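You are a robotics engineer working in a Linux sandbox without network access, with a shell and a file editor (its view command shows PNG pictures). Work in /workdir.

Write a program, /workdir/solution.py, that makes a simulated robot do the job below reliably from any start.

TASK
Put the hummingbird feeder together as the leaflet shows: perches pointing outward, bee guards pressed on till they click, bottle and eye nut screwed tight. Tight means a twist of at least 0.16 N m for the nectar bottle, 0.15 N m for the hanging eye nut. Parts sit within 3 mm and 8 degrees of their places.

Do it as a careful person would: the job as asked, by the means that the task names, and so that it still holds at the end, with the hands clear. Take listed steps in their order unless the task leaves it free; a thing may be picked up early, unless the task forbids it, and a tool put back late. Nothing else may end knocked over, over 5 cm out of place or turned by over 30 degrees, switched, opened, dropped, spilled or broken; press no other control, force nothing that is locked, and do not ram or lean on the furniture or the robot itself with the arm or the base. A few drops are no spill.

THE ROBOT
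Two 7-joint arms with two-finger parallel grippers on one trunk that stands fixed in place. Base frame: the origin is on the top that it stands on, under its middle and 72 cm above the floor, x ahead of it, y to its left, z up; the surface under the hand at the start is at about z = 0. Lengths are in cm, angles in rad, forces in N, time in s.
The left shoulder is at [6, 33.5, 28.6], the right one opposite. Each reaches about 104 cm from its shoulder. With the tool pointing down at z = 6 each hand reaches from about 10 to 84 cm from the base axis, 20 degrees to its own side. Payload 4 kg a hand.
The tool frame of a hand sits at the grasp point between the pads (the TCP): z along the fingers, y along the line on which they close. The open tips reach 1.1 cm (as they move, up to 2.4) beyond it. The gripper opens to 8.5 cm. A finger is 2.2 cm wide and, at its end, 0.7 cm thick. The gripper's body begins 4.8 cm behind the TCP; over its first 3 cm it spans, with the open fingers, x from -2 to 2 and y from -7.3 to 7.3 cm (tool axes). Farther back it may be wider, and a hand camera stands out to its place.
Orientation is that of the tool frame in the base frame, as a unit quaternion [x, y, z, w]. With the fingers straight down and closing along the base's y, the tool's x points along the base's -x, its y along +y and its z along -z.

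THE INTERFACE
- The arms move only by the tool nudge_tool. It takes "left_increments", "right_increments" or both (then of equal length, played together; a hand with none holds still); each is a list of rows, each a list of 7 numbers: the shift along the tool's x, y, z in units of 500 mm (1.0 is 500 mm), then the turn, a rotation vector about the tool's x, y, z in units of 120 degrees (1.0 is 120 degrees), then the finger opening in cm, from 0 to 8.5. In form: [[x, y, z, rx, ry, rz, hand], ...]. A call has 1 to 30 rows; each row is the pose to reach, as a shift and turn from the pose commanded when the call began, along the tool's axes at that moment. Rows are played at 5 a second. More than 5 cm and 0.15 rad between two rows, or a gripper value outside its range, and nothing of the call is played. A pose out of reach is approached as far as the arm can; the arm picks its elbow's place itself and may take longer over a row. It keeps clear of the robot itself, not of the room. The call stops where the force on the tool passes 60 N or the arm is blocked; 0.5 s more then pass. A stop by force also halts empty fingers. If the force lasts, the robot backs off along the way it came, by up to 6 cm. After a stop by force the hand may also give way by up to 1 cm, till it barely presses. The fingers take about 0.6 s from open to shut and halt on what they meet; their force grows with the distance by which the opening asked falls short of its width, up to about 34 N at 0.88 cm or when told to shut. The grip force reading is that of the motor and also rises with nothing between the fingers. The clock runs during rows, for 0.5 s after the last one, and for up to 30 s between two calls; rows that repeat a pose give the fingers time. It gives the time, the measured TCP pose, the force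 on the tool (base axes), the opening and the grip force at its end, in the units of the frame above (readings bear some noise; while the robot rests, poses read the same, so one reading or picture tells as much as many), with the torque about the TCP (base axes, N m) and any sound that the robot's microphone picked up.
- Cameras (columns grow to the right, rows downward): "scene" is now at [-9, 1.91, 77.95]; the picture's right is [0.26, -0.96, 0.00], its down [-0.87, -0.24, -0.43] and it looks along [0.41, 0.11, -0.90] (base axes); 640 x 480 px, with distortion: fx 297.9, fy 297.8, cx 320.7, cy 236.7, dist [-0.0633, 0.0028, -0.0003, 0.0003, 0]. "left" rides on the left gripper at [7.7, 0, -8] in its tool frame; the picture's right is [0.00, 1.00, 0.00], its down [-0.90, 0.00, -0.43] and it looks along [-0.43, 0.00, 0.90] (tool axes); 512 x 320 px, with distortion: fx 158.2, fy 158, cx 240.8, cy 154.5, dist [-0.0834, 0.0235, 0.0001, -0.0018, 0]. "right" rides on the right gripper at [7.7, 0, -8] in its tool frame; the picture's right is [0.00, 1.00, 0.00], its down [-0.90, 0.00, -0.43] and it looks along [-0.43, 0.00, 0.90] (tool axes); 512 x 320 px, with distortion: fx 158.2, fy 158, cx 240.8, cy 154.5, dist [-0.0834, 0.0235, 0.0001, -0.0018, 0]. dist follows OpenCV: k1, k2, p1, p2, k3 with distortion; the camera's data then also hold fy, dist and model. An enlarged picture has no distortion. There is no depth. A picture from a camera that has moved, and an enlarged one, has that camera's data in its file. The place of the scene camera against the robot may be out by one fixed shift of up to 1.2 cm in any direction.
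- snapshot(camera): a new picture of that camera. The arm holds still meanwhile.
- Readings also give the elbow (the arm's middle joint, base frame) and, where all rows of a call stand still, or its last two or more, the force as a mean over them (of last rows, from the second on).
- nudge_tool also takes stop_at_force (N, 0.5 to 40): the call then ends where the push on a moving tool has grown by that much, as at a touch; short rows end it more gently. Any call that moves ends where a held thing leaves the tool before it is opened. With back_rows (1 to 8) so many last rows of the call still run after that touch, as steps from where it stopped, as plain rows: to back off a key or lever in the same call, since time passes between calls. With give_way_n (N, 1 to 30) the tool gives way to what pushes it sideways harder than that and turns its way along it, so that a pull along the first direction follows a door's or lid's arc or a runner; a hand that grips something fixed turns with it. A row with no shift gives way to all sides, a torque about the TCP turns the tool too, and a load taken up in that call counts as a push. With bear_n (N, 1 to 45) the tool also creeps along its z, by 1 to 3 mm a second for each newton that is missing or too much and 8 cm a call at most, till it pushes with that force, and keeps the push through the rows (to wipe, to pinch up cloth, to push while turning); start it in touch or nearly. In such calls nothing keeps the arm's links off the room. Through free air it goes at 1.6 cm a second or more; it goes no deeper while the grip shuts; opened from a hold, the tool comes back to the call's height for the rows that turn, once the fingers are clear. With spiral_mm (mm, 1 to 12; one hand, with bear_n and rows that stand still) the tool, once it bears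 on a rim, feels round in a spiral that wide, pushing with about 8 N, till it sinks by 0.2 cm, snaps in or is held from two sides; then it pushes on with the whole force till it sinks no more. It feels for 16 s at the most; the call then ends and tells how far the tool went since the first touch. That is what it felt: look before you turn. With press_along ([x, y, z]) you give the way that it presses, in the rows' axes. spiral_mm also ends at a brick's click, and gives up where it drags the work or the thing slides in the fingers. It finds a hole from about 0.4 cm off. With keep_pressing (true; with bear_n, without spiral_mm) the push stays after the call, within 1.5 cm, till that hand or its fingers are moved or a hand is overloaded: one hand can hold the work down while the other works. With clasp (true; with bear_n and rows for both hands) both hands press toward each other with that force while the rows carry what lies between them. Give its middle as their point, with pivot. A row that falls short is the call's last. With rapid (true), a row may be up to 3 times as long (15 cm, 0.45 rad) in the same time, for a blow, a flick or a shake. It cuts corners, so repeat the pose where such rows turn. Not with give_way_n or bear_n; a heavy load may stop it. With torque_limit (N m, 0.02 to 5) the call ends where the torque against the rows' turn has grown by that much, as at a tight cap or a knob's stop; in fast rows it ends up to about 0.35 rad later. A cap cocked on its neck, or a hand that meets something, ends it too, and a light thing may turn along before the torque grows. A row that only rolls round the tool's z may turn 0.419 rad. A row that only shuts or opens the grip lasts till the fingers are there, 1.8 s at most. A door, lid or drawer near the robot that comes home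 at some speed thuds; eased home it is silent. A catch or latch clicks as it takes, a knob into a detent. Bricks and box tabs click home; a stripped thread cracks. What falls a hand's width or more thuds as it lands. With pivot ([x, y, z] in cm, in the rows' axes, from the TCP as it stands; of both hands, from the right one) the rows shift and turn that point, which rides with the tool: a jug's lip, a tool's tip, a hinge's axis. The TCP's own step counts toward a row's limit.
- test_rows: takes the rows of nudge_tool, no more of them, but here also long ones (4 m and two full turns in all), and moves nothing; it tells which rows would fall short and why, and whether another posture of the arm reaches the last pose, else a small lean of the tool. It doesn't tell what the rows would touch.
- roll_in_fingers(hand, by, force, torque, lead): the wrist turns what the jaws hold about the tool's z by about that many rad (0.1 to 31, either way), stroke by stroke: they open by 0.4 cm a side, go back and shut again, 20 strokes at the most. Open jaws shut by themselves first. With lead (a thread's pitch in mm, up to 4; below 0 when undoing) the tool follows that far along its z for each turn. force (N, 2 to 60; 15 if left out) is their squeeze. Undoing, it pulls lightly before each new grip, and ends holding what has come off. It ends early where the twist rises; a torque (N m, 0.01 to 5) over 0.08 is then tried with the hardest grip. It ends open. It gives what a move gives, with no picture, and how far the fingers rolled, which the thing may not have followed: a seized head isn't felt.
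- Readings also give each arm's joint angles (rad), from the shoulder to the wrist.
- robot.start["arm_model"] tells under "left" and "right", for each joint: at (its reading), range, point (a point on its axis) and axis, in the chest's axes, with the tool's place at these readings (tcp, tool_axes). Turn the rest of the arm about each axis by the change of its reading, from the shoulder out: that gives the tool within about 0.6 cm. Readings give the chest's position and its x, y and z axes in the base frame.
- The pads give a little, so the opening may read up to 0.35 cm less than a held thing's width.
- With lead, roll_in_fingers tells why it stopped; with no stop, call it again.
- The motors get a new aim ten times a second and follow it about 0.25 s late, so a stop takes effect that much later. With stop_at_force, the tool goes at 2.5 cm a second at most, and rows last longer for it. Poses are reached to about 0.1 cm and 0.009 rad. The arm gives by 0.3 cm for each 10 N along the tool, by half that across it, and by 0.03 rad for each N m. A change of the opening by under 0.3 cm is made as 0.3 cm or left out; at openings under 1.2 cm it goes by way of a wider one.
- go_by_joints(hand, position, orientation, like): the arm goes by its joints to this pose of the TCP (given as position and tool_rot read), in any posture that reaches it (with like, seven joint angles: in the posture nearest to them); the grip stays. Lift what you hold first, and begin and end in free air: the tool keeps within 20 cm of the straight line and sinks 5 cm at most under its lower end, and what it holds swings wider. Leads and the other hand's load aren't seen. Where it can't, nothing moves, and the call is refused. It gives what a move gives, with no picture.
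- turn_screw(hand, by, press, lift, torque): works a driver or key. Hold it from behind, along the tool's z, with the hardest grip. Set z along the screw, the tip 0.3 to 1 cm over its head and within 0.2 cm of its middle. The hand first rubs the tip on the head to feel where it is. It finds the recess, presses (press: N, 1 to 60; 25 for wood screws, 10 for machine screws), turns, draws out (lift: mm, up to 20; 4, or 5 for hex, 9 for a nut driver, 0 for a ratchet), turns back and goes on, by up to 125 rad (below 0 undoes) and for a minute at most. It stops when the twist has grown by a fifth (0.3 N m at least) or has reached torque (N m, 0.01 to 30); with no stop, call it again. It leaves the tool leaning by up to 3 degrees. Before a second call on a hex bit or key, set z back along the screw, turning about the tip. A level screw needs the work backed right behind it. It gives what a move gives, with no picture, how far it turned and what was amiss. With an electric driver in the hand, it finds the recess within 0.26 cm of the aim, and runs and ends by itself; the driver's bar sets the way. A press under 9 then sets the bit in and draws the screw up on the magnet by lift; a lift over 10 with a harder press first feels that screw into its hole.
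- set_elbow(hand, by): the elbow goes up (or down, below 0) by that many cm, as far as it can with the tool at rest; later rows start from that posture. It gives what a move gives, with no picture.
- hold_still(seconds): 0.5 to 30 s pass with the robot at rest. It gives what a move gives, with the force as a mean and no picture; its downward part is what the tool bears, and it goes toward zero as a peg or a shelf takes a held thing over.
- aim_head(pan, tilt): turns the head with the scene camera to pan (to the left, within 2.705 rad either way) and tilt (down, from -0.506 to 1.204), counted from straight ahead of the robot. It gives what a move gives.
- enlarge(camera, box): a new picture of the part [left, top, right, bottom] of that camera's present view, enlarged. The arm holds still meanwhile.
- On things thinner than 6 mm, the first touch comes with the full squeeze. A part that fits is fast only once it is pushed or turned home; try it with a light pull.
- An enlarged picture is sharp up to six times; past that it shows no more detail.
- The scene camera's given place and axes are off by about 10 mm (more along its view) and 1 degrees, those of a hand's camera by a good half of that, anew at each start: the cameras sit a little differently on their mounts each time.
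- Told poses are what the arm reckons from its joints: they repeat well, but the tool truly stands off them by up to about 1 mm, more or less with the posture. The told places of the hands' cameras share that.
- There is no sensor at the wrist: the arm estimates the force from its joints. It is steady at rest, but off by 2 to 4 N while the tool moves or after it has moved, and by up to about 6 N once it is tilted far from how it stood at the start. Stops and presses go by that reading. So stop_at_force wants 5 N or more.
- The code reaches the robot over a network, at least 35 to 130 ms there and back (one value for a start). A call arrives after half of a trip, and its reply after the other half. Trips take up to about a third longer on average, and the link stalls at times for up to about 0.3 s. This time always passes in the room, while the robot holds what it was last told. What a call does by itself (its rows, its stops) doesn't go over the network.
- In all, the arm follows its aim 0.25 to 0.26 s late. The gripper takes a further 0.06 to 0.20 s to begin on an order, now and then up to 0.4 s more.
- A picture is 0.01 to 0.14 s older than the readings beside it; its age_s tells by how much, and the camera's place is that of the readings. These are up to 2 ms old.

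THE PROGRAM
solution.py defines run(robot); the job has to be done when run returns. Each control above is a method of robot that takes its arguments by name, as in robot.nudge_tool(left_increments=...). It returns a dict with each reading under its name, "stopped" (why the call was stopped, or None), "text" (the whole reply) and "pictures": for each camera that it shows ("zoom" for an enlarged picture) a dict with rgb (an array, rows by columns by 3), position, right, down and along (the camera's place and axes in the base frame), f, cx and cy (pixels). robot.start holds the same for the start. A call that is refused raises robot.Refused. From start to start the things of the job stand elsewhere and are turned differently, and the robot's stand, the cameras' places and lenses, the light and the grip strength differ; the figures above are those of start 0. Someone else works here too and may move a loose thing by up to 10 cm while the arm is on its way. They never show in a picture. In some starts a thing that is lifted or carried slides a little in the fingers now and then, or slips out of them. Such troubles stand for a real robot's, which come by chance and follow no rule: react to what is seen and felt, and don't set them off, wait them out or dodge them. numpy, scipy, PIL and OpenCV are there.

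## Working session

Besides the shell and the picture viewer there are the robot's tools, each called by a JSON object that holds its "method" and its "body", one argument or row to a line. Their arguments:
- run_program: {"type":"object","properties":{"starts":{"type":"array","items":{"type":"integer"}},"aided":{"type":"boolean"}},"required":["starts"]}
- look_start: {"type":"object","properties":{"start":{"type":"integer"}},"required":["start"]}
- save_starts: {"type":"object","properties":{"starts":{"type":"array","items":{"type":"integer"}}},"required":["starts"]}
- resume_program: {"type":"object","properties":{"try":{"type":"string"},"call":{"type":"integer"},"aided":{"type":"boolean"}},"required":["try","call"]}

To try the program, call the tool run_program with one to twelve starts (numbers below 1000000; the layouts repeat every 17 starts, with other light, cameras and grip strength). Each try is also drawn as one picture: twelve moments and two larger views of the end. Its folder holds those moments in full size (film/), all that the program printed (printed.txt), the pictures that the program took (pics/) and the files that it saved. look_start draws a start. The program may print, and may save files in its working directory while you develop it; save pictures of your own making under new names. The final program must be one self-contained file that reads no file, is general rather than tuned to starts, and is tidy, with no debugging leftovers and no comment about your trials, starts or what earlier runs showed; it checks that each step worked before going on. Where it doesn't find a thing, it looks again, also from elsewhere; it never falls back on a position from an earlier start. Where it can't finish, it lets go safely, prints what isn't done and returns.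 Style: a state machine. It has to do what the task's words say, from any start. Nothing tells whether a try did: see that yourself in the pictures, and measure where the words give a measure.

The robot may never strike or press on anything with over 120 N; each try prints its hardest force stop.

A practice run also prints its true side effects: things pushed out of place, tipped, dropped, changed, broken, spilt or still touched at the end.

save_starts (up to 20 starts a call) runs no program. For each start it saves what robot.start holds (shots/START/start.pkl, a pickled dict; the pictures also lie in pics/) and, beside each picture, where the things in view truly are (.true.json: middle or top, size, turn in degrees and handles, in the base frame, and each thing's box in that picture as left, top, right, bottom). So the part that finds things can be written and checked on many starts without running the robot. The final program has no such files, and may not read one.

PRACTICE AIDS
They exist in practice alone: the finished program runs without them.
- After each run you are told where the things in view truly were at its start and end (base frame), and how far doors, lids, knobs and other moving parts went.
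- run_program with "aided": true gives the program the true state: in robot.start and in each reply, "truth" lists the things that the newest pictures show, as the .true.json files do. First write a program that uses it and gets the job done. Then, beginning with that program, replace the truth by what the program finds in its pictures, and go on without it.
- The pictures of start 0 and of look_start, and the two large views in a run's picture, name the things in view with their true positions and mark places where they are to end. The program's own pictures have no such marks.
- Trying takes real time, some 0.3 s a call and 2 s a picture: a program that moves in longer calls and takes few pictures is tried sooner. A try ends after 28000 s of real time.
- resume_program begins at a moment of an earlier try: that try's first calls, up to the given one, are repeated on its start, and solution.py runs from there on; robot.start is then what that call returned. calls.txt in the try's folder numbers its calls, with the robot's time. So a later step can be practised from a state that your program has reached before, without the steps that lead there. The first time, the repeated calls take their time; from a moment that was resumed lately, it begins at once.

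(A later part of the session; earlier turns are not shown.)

```bash
cd /workdir && cat src/e_vision.py
```

```text
# ---------------------------------------------------------------- pictures and model fitting

# How far a fit may take a thing from its expected pose: along x, y and z, and about them.
FREE = (3.0, 3.0, 3.0, 1.0, 1.0, 1.0)
LOOSE = (1.0, 1.0, 0.3, 0.3, 0.3, 1.0)
SNUG = (0.3, 0.3, 0.04, 0.03, 0.03, 0.2)
HELD = (0.06, 0.2, 0.08, 0.03, 0.1, 0.03)
FLAT = (1.0, 1.0, 0.02, 0.002, 0.002, 1.0)
SLIDING = (0.2, 0.2, 0.02, 0.001, 0.001, 0.003)


class Thing:
    """A thing of some kind at a pose that is known to within `doubt` cm."""

    def __init__(self, kind, pose, doubt=0.1):
        self.kind, self.solid, self.pose, self.doubt = kind, kind.solid, pose, doubt
        self.score, self.seen, self.failures = 0.0, 0.0, 0
        self.expect(FLAT)

    def expect(self, spread, axes=np.eye(3)):
        """Ties the next fit to the present pose, with a spread along and about the given axes."""
        rot = np.kron(np.eye(2), axes)
        self.belief, self.firmness = self.pose, rot @ np.diag(1 / np.square(spread)) @ rot.T
        return self

    @property
    def middle(self):
        return carry(self.pose, self.solid.middle)

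    @property
    def cloud(self):
        return carry(self.pose, self.solid.cloud)

    def distance(self, points, limit):
        """How far the points are from its surface; beyond their limit, only a lower bound."""
        local = carry(inverse(self.pose), points)
        distance = norm(local - np.clip(local, self.solid.low, self.solid.high))
        near, most = distance < limit, np.max(limit)
        distance[near] = np.minimum(self.kind.tree.query(local[near], distance_upper_bound=most)[0], most)
        return distance


def displace(things, motion):
    for thing in things:
        thing.pose = motion @ thing.pose


class Eye:
    """A camera, with the correction from its told pose to its true one."""

    def __init__(self, offset=0.7, twist=0.012):
        self.fix = np.eye(4)
        self.spread = np.repeat([offset, twist], 3)
        self.firmness = np.diag(1 / self.spread ** 2)


def told_pose(picture):
    axes = np.column_stack([picture[key] for key in ("right", "down", "along")])
    return frame(Rotation.from_matrix(axes).as_matrix(), picture["position"])


def ramp(value, start, end):
    return np.clip((value - start) / (end - start), 0, 1)


def hues(rgb):
    """Redness, yellowness and lightness, all on a logarithmic scale."""
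    red, green, blue = np.moveaxis(np.log(rgb + 8), -1, 0)
    return red - green, green - blue, (red + green + blue) / 3


class View:
    """An enlarged picture, which has no distortion, and the parts of the robot that hide things in it."""

    def __init__(self, picture, eye, screens=(), balls=None):
        self.eye, self.told, self.screens = eye, told_pose(picture), list(screens)
        self.focal, self.centre = picture["f"], np.array([picture["cx"], picture["cy"]])
        self.rgb = cv2.GaussianBlur(np.asarray(picture["rgb"], np.float32), (0, 0), 0.8)
        self.size, self.made, self.focus = np.array(self.rgb.shape[1::-1]), {}, (np.zeros(3), np.inf)
        red, yellow, light = hues(self.rgb[::4, ::4])
        grey = (np.abs(red) < 0.2) & (np.abs(yellow - 0.08) < 0.25) & (light > 3.9)
        self.cast = (np.median(red[grey]), np.median(yellow[grey])) if grey.sum() > 300 else (0.0, 0.1)
        self.depth = np.full(self.rgb.shape[:2], np.inf, np.float32)
        if balls is not None:
            local = self.local(balls[:, :3])
            for k in np.argsort(-local[:, 2]):
                if local[k, 2] > balls[k, 3] + 1:
                    ring = cross(unit(local[k]), [(np.cos(a), np.sin(a), 0) for a in np.arange(12) * PI / 6])
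                    corners = np.clip(self.pixels(local[k] + unit(ring) * balls[k, 3]), -9999, 9999)
                    cv2.fillConvexPoly(self.depth, corners.astype(np.int32), float(local[k, 2]))

    def around(self, point, radius, fineness=np.inf):
        """The part of the picture about a point, with at most `fineness` pixels per cm."""
        scale, middle = self.scale(point), self.project(point)
        low = np.clip(middle - 1.3 * radius * scale, 0, self.size - 24).astype(int)
        high = np.clip(middle + 1.3 * radius * scale, low + 24, self.size).astype(int)
        ratio = min(1.0, max(fineness / scale, 16 / (high - low).min()))
        part, window = copy.copy(self), np.s_[low[1]:high[1], low[0]:high[0]]
        part.rgb = cv2.resize(self.rgb[window], None, fx=ratio, fy=ratio, interpolation=cv2.INTER_AREA)
        part.size, part.made = np.array(part.rgb.shape[1::-1]), {}
        part.depth = cv2.resize(self.depth[window], tuple(part.size), interpolation=cv2.INTER_NEAREST)
        part.focal, part.centre = self.focal * ratio, (self.centre - low + 0.5) * ratio - 0.5
        return part

    def focused(self, point, radius):
        """The same view, in which only the edges within a radius of a point count."""
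        part = self.around(point, radius + 1, 45)
        part.focus = point, radius
        return part

    @property
    def pose(self):
        return self.told @ self.eye.fix

    def local(self, points):
        return carry(inverse(self.pose), points)

    def pixels(self, local):
        return local[..., :2] / np.maximum(local[..., 2:], 1e-3) * self.focal + self.centre

    def project(self, points):
        return self.pixels(self.local(points))

    def scale(self, point):
        """Pixels per cm at a point."""
        return self.focal / max(self.local(point)[2], 1.0)

    def rays(self, pixels):
        flat = (np.asarray(pixels, float) - self.centre) / self.focal
        return np.concatenate([flat, np.ones_like(flat[..., :1])], -1) @ self.pose[:3, :3].T

    def on_level(self, pixels, height):
        rays, origin = self.rays(pixels), self.pose[:3, 3]
        return origin + rays * (height - origin[2]) / np.minimum(rays[..., 2:], -1e-3)

    def shows(self, pixels, margin=2):
        return ((pixels > margin) & (pixels < self.size - 1 - margin)).all(axis=-1)

    def open_to(self, points):
        """Which points lie in the picture, with no arm in front of them."""
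        local = self.local(points)
        pixels = self.pixels(local)
        cells = np.clip(pixels, 0, self.size - 1).astype(int)
        return (self.shows(pixels, 3) & (local[..., 2] > 2) & (norm(points - self.focus[0]) < self.focus[1])
                & (local[..., 2] < self.depth[cells[..., 1], cells[..., 0]]))

    def slopes(self, shrink=1):
        """The relative slopes of three tones along the columns and the rows of the shrunk picture."""
        if shrink not in self.made:
            tone = self.rgb @ np.float32([[0.3, 0.5, 0.2], [0.9, -0.9, 0.0], [0.3, 0.3, -0.6]]).T
            if shrink > 1:
                tone = cv2.GaussianBlur(tone, (0, 0), 0.45 * shrink)[::shrink, ::shrink]
            light = cv2.GaussianBlur(tone[..., 0], (0, 0), max(8 / shrink, 3))[..., None] + 20
            self.made[shrink] = [cv2.Sobel(tone, cv2.CV_32F, dx, 1 - dx, scale=1 / 8) / light for dx in (1, 0)]
        return self.made[shrink]

    def field(self, shrink):
        """Edge directions (as doubled angles) times their distinctness, in the shrunk picture."""
        if ("field", shrink) not in self.made:
            gx, gy = self.slopes(shrink)
            doubled = np.dstack([(gx * gx - gy * gy).sum(axis=2), (2 * gx * gy).sum(axis=2)])
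            self.made["field", shrink] = doubled / (norm(doubled)[..., None] + np.float32(0.035 ** 2))
        return self.made["field", shrink]

    def stain(self, colour):
        """How surely each pixel has a colour."""
        if colour not in self.made:
            red, yellow, light = hues(self.rgb)
            red, yellow = red - self.cast[0], yellow - self.cast[1]
            scale = self.scale(self.on_level(self.size / 2, 0))
            if colour == "red":
                stain = ramp(red, 0.07, 0.18) * ramp(yellow - 0.2 * red, 0.15, 0.05)
            elif colour == "green":
                stain = ramp(red, -0.1, -0.3) * ramp(yellow, 0.0, 0.12)
            elif colour == "gold":
                stain = ramp(yellow - red, 0.15, 0.4) * ramp(yellow, 0.35, 0.55) * ramp(red, -0.12, -0.02)
                pad = np.ones((int(np.clip(0.9 * scale, 3, 60)),) * 2, np.uint8)
                pale = cv2.dilate(stain, pad) * ramp(yellow - red, 0.08, 0.2) * ramp(red, -0.12, -0.02) * ramp(light, 4.7, 4.9)
                glare = cv2.morphologyEx(stain, cv2.MORPH_CLOSE, pad) * ramp(light, 5.3, 5.4)
                stain = np.max([stain, pale, glare], axis=0)
            elif colour == "wood":
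                stain = ramp(yellow, 0.1, 0.2) * ramp(red, 0.0, 0.06) * ramp(yellow - 0.3 * red, 0.0, 0.1)
            else:
                size = int(np.clip(2.4 * scale, 5, 250))
                lift = cv2.morphologyEx(light, cv2.MORPH_TOPHAT, np.ones((size, size), np.uint8))
                stain = ramp(lift, 0.1, 0.22) * ramp(np.hypot(red, yellow), 0.3, 0.2)
            self.made[colour] = (stain * ramp(light, 2.7, 3.0)).astype(np.float32)
        return self.made[colour]

    def silhouette(self, solids, rim=0):
        """The pixels that the (solid, pose) pairs cover, widened by `rim` pixels."""
        mask = np.zeros(self.size[::-1], np.uint8)
        for solid, pose in solids:
            local = self.local(carry(pose, solid.points))
            faces = solid.faces[solid.facing(carry(inverse(pose), self.pose[:3, 3]))]
            corners = np.clip(self.pixels(local), -2e4, 2e4)[faces[(local[faces, 2] > 0.5).all(axis=1)]]
            near = ((corners.max(axis=1) > 0) & (corners.min(axis=1) < self.size)).all(axis=1)
            for triangle in np.rint(corners[near] * 16).astype(np.int32):
                cv2.fillConvexPoly(mask, triangle, 1, shift=4)
        return cv2.dilate(mask, np.ones((2 * int(rim) + 1,) * 2, np.uint8)) > 0


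def sample(image, pixels):
    """The image's values at pixels given as an (n, m, 2) array."""
    return cv2.remap(image, pixels.astype(np.float32), None, cv2.INTER_LINEAR, borderMode=cv2.BORDER_REPLICATE)


def shapes(things):
    return [(thing.solid, thing.pose) for thing in things]


def hidden(view, local, solids, slack=0.04):
    """Which points, given in the camera's frame, lie behind any of the (solid, pose) pairs."""
    result = np.zeros(len(local), bool)
    for solid, pose in solids:
        pose = inverse(view.pose) @ pose
        middle = carry(pose, solid.middle)
        near = np.flatnonzero(~result & (norm(cross(unit(local), middle)) < solid.radius))
        if not len(near):
            continue
        corners = carry(pose, solid.points)[solid.faces[solid.facing(inverse(pose)[:3, 3])]]
        spans = cross(np.roll(corners, -1, axis=1), np.roll(corners, -2, axis=1))
        volume = np.sum(spans[:, 0] * corners[:, 0], axis=1)
        spans = (spans[np.abs(volume) > 1e-7] / volume[np.abs(volume) > 1e-7, None, None]).astype(np.float32)
        points = (local[near] * (1 - slack / norm(local[near]))[:, None]).astype(np.float32).T
        a, b, c = (spans[:, k] @ points for k in range(3))
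        result[near] = ((np.minimum(np.minimum(a, b), c) >= 0) & (a + b + c > 1)).any(axis=0)
    return result


class Outline:
    """Points along the edges of a thing that show in a view."""

    def __init__(self, view, thing, others=(), most=500):
        self.view, self.thing, solid, inner = view, thing, thing.solid, thing.kind.inner
        eye = carry(inverse(thing.pose), view.pose[:3, 3])
        front = solid.facing(eye)[solid.sides]
        turning = front[:, 0] != front[:, 1]
        chosen = np.flatnonzero(turning | (solid.sharp & front.any(axis=1) & (inner > 0)))
        start, end = solid.points[solid.edges[chosen]].transpose(1, 0, 2)
        lengths = norm(cross(end - start, unit(start - eye)))
        total = np.cumsum(lengths)
        step = max(2.5 / view.scale(thing.middle), min(total[-1], 80 * view.focus[1]) / (2 * most))
        marks = np.arange(step / 2, total[-1], step)
        which = np.searchsorted(total, marks)
        self.tangents = (end - start)[which]
        self.points = end[which] - self.tangents * ((total[which] - marks) / lengths[which])[:, None]
        local, _, normals = self.locate()
        keep = ~hidden(view, local, [(solid, thing.pose)])
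        whole = keep.sum()
        keep &= view.open_to(carry(thing.pose, self.points))
        keep[keep] = ~hidden(view, local[keep], [*shapes(others), *view.screens])
        self.share = keep.sum() / max(whole, 1)
        local, normals = local[keep], np.pad(normals[keep], ((0, 0), (0, 1)))
        aside = normals * 2 * local[:, 2:] / view.focal
        self.rim = np.zeros(len(local))
        for sign in (1, -1):
            self.rim += sign * ~hidden(view, 50 * (local + sign * aside), [(solid, thing.pose)])
        self.points, self.tangents = self.points[keep], self.tangents[keep]
        self.weight = np.where(self.rim != 0, 1.0, inner)

    def locate(self):
        """The points in the camera's frame and in the picture, and the edges' normals there."""
        pose = inverse(self.view.pose) @ self.thing.pose
        local = carry(pose, self.points)
        normals = unit(cross(local, self.tangents @ pose[:3, :3].T)[:, :2])
        return local, self.view.pixels(local), normals

    def seek(self, reach):
        """For each point the offset along its normal to the likeliest edge, and how distinct that is."""
        _, pixels, normals = self.locate()
        span = int(np.ceil(2 * reach)) + 1
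        steps = np.arange(-span, span + 1)
        probe = pixels[:, None] + steps[:, None] * normals[:, None]
        gx, gy = (sample(slope, probe) for slope in self.view.slopes())
        nx, ny = normals[:, 0, None, None], normals[:, 1, None, None]
        across = norm(gx * nx + gy * ny)
        strength = np.maximum(across - 1.2 * norm(gx * ny - gy * nx), 0)[:, 1:-1]
        before, here, after = across[:, :-2], across[:, 1:-1], across[:, 2:]
        peak = (here >= before) & (here > after)
        merit = peak * strength / (strength + 0.04) * np.exp(-0.5 * (steps[1:-1] / reach) ** 2)
        best = np.arange(len(pixels)), merit.argmax(axis=1)
        bend = np.minimum(before - 2 * here + after, -1e-6)[best]
        offset = steps[1:-1][best[1]] + np.clip(0.5 * (before - after)[best] / bend, -0.5, 0.5)
        distinct = (peak * strength)[best] ** 2
        self.marks = pixels + offset[:, None] * normals
        self.trust = distinct / (distinct + 0.012 ** 2)
        return offset

    def match(self):
        """The weighted share of the points that have an edge on them."""
        if not self.weight.sum():
            return 0.0
        tolerance = max(1.1, 0.035 * self.view.scale(self.thing.middle))
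        close = np.exp(-0.5 * (self.seek(tolerance) / tolerance) ** 2)
        return float(np.average(self.trust * close, weights=self.weight))

    def best_shift(self, reach):
        """Slides the outline by up to `reach` pixels: the best agreement and its shift."""
        if self.weight.sum() < 5:
            return 0.0, np.zeros(2)
        _, pixels, normals = self.locate()
        shrink = int(np.clip(np.ptp(pixels, axis=0).max() / 70, 1, 4))
        span = int(np.ceil(reach / shrink))
        field = np.pad(self.view.field(shrink), ((span, span + 1), (span, span + 1), (0, 0)))
        cells = np.rint(pixels / shrink).astype(int)
        low, high = cells.min(axis=0), cells.max(axis=0) + 1
        stamp = np.zeros((*(high - low)[::-1], 2), np.float32)
        doubled = np.column_stack([normals[:, 0] ** 2 - normals[:, 1] ** 2, 2 * normals[:, 0] * normals[:, 1]])
        np.add.at(stamp, tuple((cells - low).T[::-1]), doubled * self.weight[:, None] / self.weight.sum())
        agreement = cv2.matchTemplate(field[low[1]:high[1] + 2 * span, low[0]:high[0] + 2 * span], stamp, cv2.TM_CCORR)
        _, top, _, where = cv2.minMaxLoc(agreement)
        return top, (np.array(where) - span) * float(shrink)


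def slide(view, thing, reach, others=(), level=True):
    """Moves a thing by up to `reach` cm to where its edges agree best with the picture."""
    middle = thing.middle
    agreement, moved = Outline(view, thing, others, 350).best_shift(reach * view.scale(middle))
    pixel = view.project(middle) + moved
    across = view.pose[:3, 3] + view.rays(pixel) * view.local(middle)[2]
    thing.pose = shift((view.on_level(pixel, middle[2]) if level else across) - middle) @ thing.pose
    return agreement


def fit(things, views, reaches=(5, 3, 1.5, 1.2), others=(), eyes=(), riders=()):
    """Fits the things' poses, and the given cameras' corrections, to the edges in the views.

    Riders move as one with the first thing; others only hide edges.
    """
    slots = {id(item): slice(6 * k, 6 * k + 6) for k, item in enumerate([*things, *eyes])}
    for reach in reaches:
        outlines = [Outline(view, thing, [other for other in (*others, *things, *riders) if other is not thing])
                    for view in views for thing in (*things, *riders)]
        outlines = [outline for outline in outlines if outline.weight.sum() > 5]
        for step in range(4):
            square, pull = np.zeros((6 * len(slots),) * 2), np.zeros(6 * len(slots))
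            for item in (*things, *eyes):
                if item in eyes:
                    error = np.r_[item.fix[:3, 3], rotvec(item.fix[:3, :3])]
                else:
                    error = np.r_[item.middle - carry(item.belief, item.solid.middle),
                                  rotvec(item.pose[:3, :3] @ item.belief[:3, :3].T)]
                square[slots[id(item)], slots[id(item)]] = item.firmness
                pull[slots[id(item)]] = -item.firmness @ error
            for outline in outlines:
                view, thing = outline.view, things[0] if outline.thing in riders else outline.thing
                if step % 2 == 0:
                    outline.seek(reach)
                local, pixels, normals = outline.locate()
                miss = np.sum((outline.marks - pixels) * normals, axis=1)
                weight = outline.weight * outline.trust / (1 + (miss / (0.7 * reach)) ** 2) ** 2
                weight *= min(1.0, 80 / outline.weight.sum()) / 0.6 ** 2
                slope = np.column_stack([normals, -np.sum(normals * local[:, :2], axis=1) / local[:, 2]])
                slope *= view.focal / local[:, 2:]
                world = slope @ view.pose[:3, :3].T
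                lever = carry(outline.thing.pose, outline.points) - thing.middle
                jac = np.zeros((len(miss), len(pull)))
                jac[:, slots[id(thing)]] = np.hstack([world, cross(lever, world)])
                if view.eye in eyes:
                    jac[:, slots[id(view.eye)]] = -np.hstack([slope, cross(local, slope)])
                square += jac.T @ (jac * weight[:, None])
                pull += jac.T @ (miss * weight)
            change = np.linalg.solve(square, pull).reshape(-1, 2, 3)
            for thing, (move, twist) in zip(things, change):
                displace([thing, *riders] if thing is things[0] else [thing], shift(move) @ turn_about(twist, thing.middle))
            for eye, (move, twist) in zip(eyes, change[len(things):]):
                eye.fix = eye.fix @ shift(move) @ turn(twist)
    for thing in (*things, *riders):
        own = [outline for outline in outlines if outline.thing is thing]
        thing.seen = max((outline.share for outline in own), default=0.0)
        thing.score = min((outline.match() for outline in own if outline.share > 0.4 * thing.seen), default=0.0)


def align_eye(eye, views, poses, solid):
    """Sets a camera's correction so that a solid's poses, found view by view, become one on the table."""
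    marks = solid.middle + solid.radius * np.array([X, -X, Y, -Y]) * 0.7
    local = [view.local(carry(pose, marks)) for view, pose in zip(views, poses)]

    def unpack(values):
        return shift(values[:3]) @ turn(values[3:6]), shift(*values[6:8], 0) @ turn(Z * values[8])

    def misses(values):
        fix, pose = unpack(values)
        errors = [carry(view.told @ fix, seen) - carry(pose, marks) for view, seen in zip(views, local)]
        return np.r_[np.ravel(errors) / 0.1, values[:6] / eye.spread]

    guess = np.r_[np.zeros(6), poses[0][:2, 3], heading(poses[0])]
    eye.fix, pose = unpack(least_squares(misses, guess, loss="soft_l1", f_scale=2.0).x)
    return pose


def aim_eye(view, pixels, points):
    """Sets a view's camera correction so that known points appear at their pixels."""
    def misses(values):
        view.eye.fix = shift(values[:3]) @ turn(values[3:])
        return np.r_[np.ravel(view.project(points) - pixels) / 1.5, values / view.eye.spread]

    misses(least_squares(misses, np.zeros(6), loss="cauchy", f_scale=3.0, x_scale=view.eye.spread).x)
```

```bash
cd /workdir && cat src/f_finding.py
```

```text
# ---------------------------------------------------------------- finding things

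GOOD = 0.45


def stitch(tiles, size=(1920, 1440)):
    """One picture made of enlarged parts of the same view, the middle one in the middle of the list."""
    def lens(picture):
        return np.array([[picture["f"], 0, picture["cx"]], [0, picture["f"], picture["cy"]], [0, 0, 1]])

    whole = dict(tiles[len(tiles) // 2], cx=size[0] / 2, cy=size[1] / 2, rgb=np.zeros((*size[::-1], 3), np.uint8))
    for tile in tiles:
        mapping = lens(whole) @ told_pose(whole)[:3, :3].T @ told_pose(tile)[:3, :3] @ np.linalg.inv(lens(tile))
        part = cv2.warpPerspective(np.ascontiguousarray(tile["rgb"]), mapping, size, borderMode=cv2.BORDER_REPLICATE)
        filled = cv2.warpPerspective(np.ones(tile["rgb"].shape[:2], np.uint8), mapping, size) > 0
        shared = filled & whole["rgb"].any(axis=2)
        gain = np.median((whole["rgb"][shared] + 1.0) / (part[shared] + 1.0)) if shared.sum() > 500 else 1.0
        whole["rgb"][filled] = np.clip(part[filled] * gain, 1, 255)
    return whole


def polygon(corners, step):
    """Points along a closed line, and its directions there."""
    corners = np.asarray(corners, float)
    sides = np.roll(corners, -1, axis=0) - corners
    counts = np.ceil(norm(sides) / step).astype(int)
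    points = [corner + np.outer((np.arange(n) + 0.5) / n, side) for corner, side, n in zip(corners, sides, counts)]
    return np.vstack(points), np.repeat(unit(sides), counts, axis=0)


def circle(radius, height, count=40):
    return [(radius * np.cos(a), radius * np.sin(a), height) for a in np.arange(count) * 2 * PI / count]


def grid(middle, reach, step):
    """Points on the table about a middle."""
    steps = np.arange(-reach, reach + step / 2, step)
    return np.array([(middle[0] + x, middle[1] + y, 0.0) for x in steps for y in steps])


def vote(view, line, spots, yaws, shrink, apart=5.0, count=4):
    """The poses on the table at which a line of edges agrees best with the picture."""
    field = np.pad(view.field(shrink) * np.isinf(view.depth[::shrink, ::shrink, None]), ((1, 1), (1, 1), (0, 0)))
    scores = np.zeros((len(yaws), len(spots)))
    offsets = (spots @ view.pose[:3, :3]).astype(np.float32)
    for row, yaw in zip(scores, yaws):
        points = view.local(carry(turn(Z * yaw), line[0])).astype(np.float32)
        for point, way in zip(points, carry(turn(Z * yaw), line[1]) @ view.pose[:3, :3]):
            local = offsets + point
            cells = np.clip(view.pixels(local) / shrink + 1.5, 0, np.array(field.shape[1::-1]) - 1).astype(int)
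            nx, ny = local[:, 1] * way[2] - local[:, 2] * way[1], local[:, 2] * way[0] - local[:, 0] * way[2]
            fx, fy = field[cells[:, 1], cells[:, 0]].T
            row += (fx * (nx * nx - ny * ny) + fy * 2 * nx * ny) / (nx * nx + ny * ny + 1e-9)
    poses = []
    while len(poses) < count and scores.max() > 0:
        yaw, spot = np.unravel_index(scores.argmax(), scores.shape)
        poses.append(shift(spots[spot]) @ turn(Z * yaws[yaw]))
        scores[:, norm(spots - spots[spot]) < apart] = 0
    return poses


def reaches_for(view, thing, doubt):
    """Search widths in pixels for a fit that starts up to `doubt` cm off."""
    scale = view.scale(thing.middle)
    return np.geomspace(max(doubt * scale, 2.0), max(0.03 * scale, 1.2), 4 if doubt * scale > 4 else 3)


def best_spin(view, thing, others, reach=0.4):
    """Turns a thing about its own z axis, and slides it, to where its edges agree best."""
    start, tried = thing.pose, []
    count = int(np.clip(thing.kind.period * thing.solid.radius / 0.35, 5, 16))
    for spin in wrap(np.arange(count) * thing.kind.period / count, thing.kind.period):
        thing.pose = start @ turn(Z * spin)
        tried.append((slide(view, thing, reach, others), thing.pose))
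    thing.pose = max(tried, key=lambda pair: pair[0])[1]


def find_table(view):
    corners = np.array([(-1, -1, 0), (1, -1, 0), (1, 1, 0), (-1, 1, 0)]) * np.r_[TABLE_SIZE / 2, 0]
    spots = grid((25, 0), 60, 2.5)
    spots = spots[(norm(spots) < 62) & (spots[:, 0] > -10)]
    coarse = view.around(view.on_level(view.size / 2, 0), 999, 3)
    tones = np.dstack(hues(coarse.rgb))

    def tones_at(points):
        return sample(tones, coarse.project(points[coarse.open_to(points)])[None])[0]

    grey = np.median(tones_at(grid((25, 0), 20, 2)), axis=0)
    tables = [Thing(TABLE, pose, 3.0) for pose in vote(view, polygon(corners, 7), spots, np.arange(0, PI, 2 * DEG), 12, count=6)]
    for table in tables:
        fit([table.expect((3, 3, 0.02, 0.001, 0.001, 0.1))], [coarse], (6, 4, 3))
        border = tones_at(np.vstack([carry(table.pose, polygon(corners - inset * np.sign(corners), 2)[0]) for inset in (3, 6)]))
        table.score *= table.seen * np.mean((np.abs(border - grey) < (0.07, 0.07, 0.6)).all(axis=1)) ** 3
    return max(tables, key=lambda table: table.score, default=None)


def on_table(table, points, margin=0.0):
    return (np.abs(carry(inverse(table.pose), points)[..., :2]) < TABLE_SIZE / 2 - margin).all(axis=-1)


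def find_leaflet(view, table):
    sheet = carry(SHEET, [(0, -21.2, 0), (0, 21.2, 0), (0, 21.2, 30.3), (0, -21.2, 30.3)])
    spots = grid(table.middle, 76, 1.5)
    spots = spots[on_table(table, spots, 8)]
    coarse = view.around(table.middle, 999, 4)
    found = []
    for back in heading(table.pose) + np.array([PI / 2, -PI / 2]):
        for pose in vote(view, polygon(sheet, 4), spots, back + np.arange(-45, 46, 3) * DEG, 9, count=3):
            found.append(Thing(LEAFLET, pose, 3.0))
            fit([found[-1].expect((3, 3, 0.02, 0.001, 0.001, 0.2))], [coarse], (6, 4, 2))
    printed = np.maximum(coarse.stain("red"), coarse.stain("green"))
    found = [thing for thing in found if printed[coarse.silhouette(shapes([thing]))].sum() > 100]
    return max(found, key=lambda thing: thing.score * thing.seen, default=None)


def find_basin(view, spots, others=(), riders=()):
    """The basin, standing at one of the spots on the table; riders are (kind, pose in its frame) pairs."""
    rim = polygon(circle(7.2, 2.35) if riders else circle(6.82, 2.0), 2)
    scale = view.scale(spots.mean(axis=0))
    found = []
    for pose in vote(view, rim, spots, [0.0], int(np.clip(0.5 * scale, 2, 14))):
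        basin = Thing(BASIN, pose)
        near = view.around(basin.middle, 12, 14)
        best_spin(near, basin, [*others, *(Thing(kind, pose @ seat) for kind, seat in riders if not seat[:2, 3].any())], 0.8)
        tops = [Thing(kind, basin.pose @ seat) for kind, seat in riders[:1]]
        fit([basin.expect(FLAT)], [near], reaches_for(near, basin, 0.3), others, riders=tops)
        basin.score = np.mean([thing.score * min(2 * thing.seen, 1) for thing in (basin, *tops)])
        found.append(basin)
    return max(found, key=lambda thing: thing.score, default=None)


def sight_basin(view, basin):
    """The bare basin's pose as one view alone shows it, not far from where it was."""
    found, trials = find_basin(view, grid(basin.middle, 6, 0.4)), []
    if not found:
        raise Trouble("the basin is no longer where it was")
    for depth in (0, -1, 1):
        trials.append(Thing(BASIN, shift(depth * unit(found.middle - view.pose[:3, 3])) @ found.pose))
        fit([trials[-1].expect(FREE)], [view], (5, 3, 2, 1.2))
        if trials[-1].score > 0.7:
            break
    return BASIN.twin_near(max(trials, key=lambda trial: trial.score).pose, basin.pose)


def calibrate_eye(eye, views, poses, basin):
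    """Fits a camera's correction and the basin's pose to views and what each shows; tells whether they agree."""
    for attempt in range(4):
        basin.pose = align_eye(eye, views, [sight_basin(view, basin) for view in views] if attempt else poses, BASIN.solid)
        fit([basin.expect(FLAT)], views, (4, 2, 1.2), eyes=[eye])
        if basin.score > 0.68:
            break
    return basin.score > 0.55


def unexplained(view, colour, things):
    """The stain of a colour that none of the things accounts for, and the pixels that tell nothing."""
    rim = 1 + 0.2 * view.scale(view.on_level(view.size / 2, 0))
    painted = [(solid, thing.pose) for thing in things for paint, solid in thing.kind.paints if paint == colour]
    robot = np.isfinite(view.depth) | view.silhouette(view.screens, rim)
    taken = view.silhouette(painted, rim) | (robot & (colour == "white"))
    tall = [thing for thing in things if thing.kind not in (COVER, RACK, STAND, BASIN)]
    return view.stain(colour) * ~taken, taken | robot | view.silhouette(shapes(tall))


def level_at(view, spot, others):
    """The height of the flat top that a view shows where it shows a spot."""
    levels = [(thing, thing.pose[2, 3] + DECKS[thing.kind]) for thing in others if thing.kind in DECKS]
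    return max((level for thing, level in levels
                if thing.distance(view.on_level(view.project([spot]), level), 1.0)[0] < 0.3), default=0.0)


def shadows(view, kind, spot, reach, others):
    """Poses about a spot whose silhouettes cover most of the unexplained stain, the likeliest first."""
    size = kind.solid.radius
    near = view.around(spot, size + reach + 1, min(14 / size, 0.8 / kind.spacing))
    stain, blank = (cv2.resize(np.float32(image), tuple(near.size), interpolation=cv2.INTER_AREA)
                    for image in unexplained(view.around(spot, size + reach + 1, 16), kind.colour, others))
    worth = np.where(blank > 0.5, 1.2 * stain - 0.2, 2 * stain - 1 + 0.4 * (kind is MOAT))
    half, span = int(1.25 * size * near.scale(spot)) + 2, int(reach * near.scale(spot)) + 1
    corner = np.rint(near.project(spot)).astype(int) - half - span
    cells = np.stack(np.meshgrid(*[np.arange(2 * (half + span) + 1)] * 2), -1) + corner
    worth = cv2.remap(worth, np.float32(cells), None, cv2.INTER_NEAREST, borderValue=-0.1)
    windows = np.lib.stride_tricks.sliding_window_view(worth, (2 * half + 1,) * 2).reshape((2 * span + 1) ** 2, -1)
    attitudes = shift(Z * level_at(view, spot, others) * (size < 4)) @ kind.attitudes
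    middles, poses = carry(attitudes, [kind.solid.middle])[:, 0], attitudes.copy()
    poses[:, :3, 3] += near.on_level(near.project(spot), middles[:, 2:]) - middles
    lens = np.column_stack([near.focal * np.eye(3, 2), np.r_[near.centre - near.project(spot) + half + 0.5, 1]])
    cameras = np.float32(lens @ (inverse(near.pose) @ poses)[:, :3])
    cloud = np.float32(np.vstack([kind.solid.cloud.T, np.ones(len(kind.solid.cloud))]))
    stamps = np.zeros((len(poses), (2 * half + 1) ** 2), np.float32)
    for batch in np.array_split(np.arange(len(poses)), len(poses) // 100 + 1):
        rays = cameras[batch] @ cloud
        marks = np.clip(rays[:, :2] / np.maximum(rays[:, 2:], 1), 0, 2 * half).astype(np.int32)
        stamps[batch[:, None], marks[:, 1] * (2 * half + 1) + marks[:, 0]] = 1
    scores = stamps @ windows.T
    moves = np.column_stack(np.divmod(scores.argmax(axis=1), 2 * span + 1)[::-1]) - span
    places, scores = near.on_level(corner + half + span + moves, middles[:, 2:]), scores.max(axis=1)
    likely = scores > np.maximum(0.6 * scores.max(), 0.1 * stamps.sum(axis=1))
    return [(shift(places[k] - middles[k]) @ attitudes[k], kind.ranks[k]) for k in np.argsort(-scores) if likely[k]]


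def filled(view, thing, others):
    """How well a thing's silhouette and the stain of its colour agree."""
    near = view.around(thing.middle, thing.solid.radius + 1, 16)
    stain, blank = unexplained(near, thing.kind.colour, others)
    inside = near.silhouette([(thing.solid, thing.pose)])
    about = cv2.dilate(np.uint8(inside), np.ones((2 * int(0.5 * near.scale(thing.middle)) + 1,) * 2, np.uint8)) > 0
    telling = inside & (~blank | (stain > 0.5))
    return stain[telling].sum() / (max(telling.sum(), 0.6 * inside.sum()) + 0.5 * stain[about & ~inside].sum() + 4)


def rate(view, thing, others):
    """How well a fitted thing explains a view, from 0 to 1."""
    colour = filled(view, thing, others) if view.open_to(thing.middle) else 0.0
    return thing.score * min(1.0, colour / 0.7) * min(1.0, thing.seen / 0.4)


def neighbours(things, point, reach):
    return [thing for thing in things if norm(thing.middle - point) < reach + thing.solid.radius]


def varied(hints, kind, count):
    """The likeliest of the hints that differ from each other, beginning with the ways of lying at rest."""
    long_axis = X if kind.period > PI else Z
    firsts = [hint for rank in (USUAL, RESTING) for hint in [hint for hint in hints if hint[1] == rank][:1]]
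    chosen = []
    for pose, rank in firsts + hints[:300]:
        if len(chosen) < count and all(
                angle(pose[2, :3], other[2, :3]) + angle(pose[:3, :3] @ long_axis, other[:3, :3] @ long_axis) > 0.6
                for other, _ in chosen):
            chosen.append((pose, rank))
    return chosen


def readings(view, kind, spot, reach, others, guesses=(), tries=4):
    """Things of a kind, in different attitudes, that might explain a view about a spot; their scores tell how well."""
    size = kind.solid.radius
    others = neighbours(others, spot, size + reach + 8)
    hints = varied(shadows(view, kind, spot, reach, others), kind, tries)
    view = view.around(spot, size + reach + 1.5, 24 if size < 4 else 12)
    for pose, rank in hints[:1] + [(guess, LEANING) for guess in guesses] + hints[1:]:
        thing = Thing(kind, pose)
        if size < 4 and view.scale(spot) < 14:
            thing.score = filled(view, thing, others) - (0.07, 0.18, 0.24)[rank]
        else:
            if 0 < kind.period < PI / 2:
                best_spin(view, thing, others, 0.3 + 0.04 * size)
            fit([thing.expect(FLAT if rank != LEANING and size > 4 else LOOSE)], [view],
                reaches_for(view, thing, 0.2 + 0.03 * size), others)
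            thing = settled(view, thing, others)
            thing.score *= plausibility(thing)
        yield thing


def plausibility(thing):
    """Round parts are seldom found other than in their usual rest."""
    unusual = thing.kind.period < PI and abs(thing.pose[2, 2] - thing.kind.rests[0][2, 2]) > 0.15
    return 0.92 if unusual else 1.0


def recognise(view, kind, spot, reach, others, guesses=(), tries=4):
    """The thing of a kind that best explains a view about a spot."""
    found = []
    for thing in readings(view, kind, spot, reach, others, guesses, tries):
        found.append(thing)
        if thing.score > 0.65 and kind.period < PI:
            break
    return max(found, key=lambda thing: thing.score, default=None)


def cross_check(own, other, thing, others):
    """Refits a thing that was found in its own view to agree with another; its score tells how well it does."""
    toward = own.pose[:3, 3] - thing.middle
    poses = [shift(toward * lift / toward[2]) @ thing.pose for lift in sorted(np.arange(-1.5, 3.6, 0.3), key=abs)]
    thing.pose = max(poses, key=lambda pose: filled(other, Thing(thing.kind, pose), others))
    views = [view.around(thing.middle, thing.solid.radius + 1, 24) for view in (own, other)]
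    fit([thing.expect(LOOSE)], views, (8, 5, 3, 3), others)
    ratings = []
    for view in views:
        alone = Thing(thing.kind, thing.pose)
        fit([alone.expect((0.15, 0.15, 0.05, 0.02, 0.02, 0.03))], [view], (3, 2, 1.2), others)
        ratings.append(rate(view, alone, others))
    thing.score = np.mean(ratings) * plausibility(thing)
    return thing


def best_of_both(first, second, found, others):
    """The reading of a found thing that best explains two views of it."""
    checked = []
    for own, other, reach in ((first, second, 0.5), (second, first, 2.0)):
        things = list(readings(own, found.kind, found.middle, reach, others, [found.pose] * (own is first), 5))
        checked += [cross_check(own, other, thing, others) for thing in sorted(things, key=lambda thing: -thing.score)[:3]]
    return max(checked, key=lambda thing: thing.score)


def lies_flat(thing):
    """Whether a thing rests on the bare table."""
    pose, tip = thing.kind.at_rest(thing.pose)
    return tip < 0.12 and norm(pose[:3, 3] - thing.pose[:3, 3]) < 0.25


def settled(view, thing, others):
    """The thing with its rating as score, laid flat on the table if that fits about as well."""
    thing.score = 0.9 * rate(view, thing, others)
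    pose, tip = thing.kind.at_rest(thing.pose)
    if tip < 0.35:
        flat, eye = Thing(thing.kind, pose), view.pose[:3, 3]
        flat.pose = shift(eye + (thing.middle - eye) * (flat.middle - eye)[2] / (thing.middle - eye)[2] - flat.middle) @ pose
        give = 0.003 if abs(pose[2, 2]) > 0.99 else 0.04
        fit([flat.expect((1, 1, 0.08, give, give, 1))], [view], reaches_for(view, flat, 0.12)[-2:], others)
        flat.score = rate(view, flat, others)
        if flat.score > thing.score:
            return flat
    return thing


def discover(view, kind, things, table):
    """New things of a kind in a view, and the spots of stain that stay unexplained."""
    middle = view.on_level(view.size / 2, 0)
    small = view.around(middle, 999, 2.5)
    stain = unexplained(view.around(middle, 999, 8), kind.colour, things)[0]
    ground = small.on_level(np.stack(np.meshgrid(*map(np.arange, small.size)), -1), 0.8)
    stain = cv2.resize(stain, tuple(small.size), interpolation=cv2.INTER_AREA) * on_table(table, ground, 1.0)
    size = kind.solid.radius
    found, odd = [], []
    for _ in range(2 * kind.count + 2):
        density = cv2.GaussianBlur(stain, (0, 0), min(0.5 * size, 2.0) * small.scale(middle))
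        row, column = np.unravel_index(density.argmax(), density.shape)
        if density[row, column] < (0.09 if kind in (PERCH, NUT) else 0.16):
            break
        spot = ground[row, column]
        thing = recognise(view, kind, spot, 0.8 * size + 0.3, [*things, *found], tries=3)
        if thing is not None and thing.score > GOOD and not clashes(thing, [*things, *found]):
            found.append(thing)
            stain[small.silhouette(shapes([thing]), 1) | (norm(ground - spot) < 0.4)] = 0
        else:
            odd.append(spot)
            stain[norm(ground - spot) < max(size, 2.0)] = 0
    return found, odd


def clashes(thing, others):
    """Whether much of a thing would lie in the same place as another."""
    return any(np.mean(other.distance(thing.cloud[::7], 0.3) < 0.2) > 0.45 for other in neighbours(others, thing.middle, 0))
```

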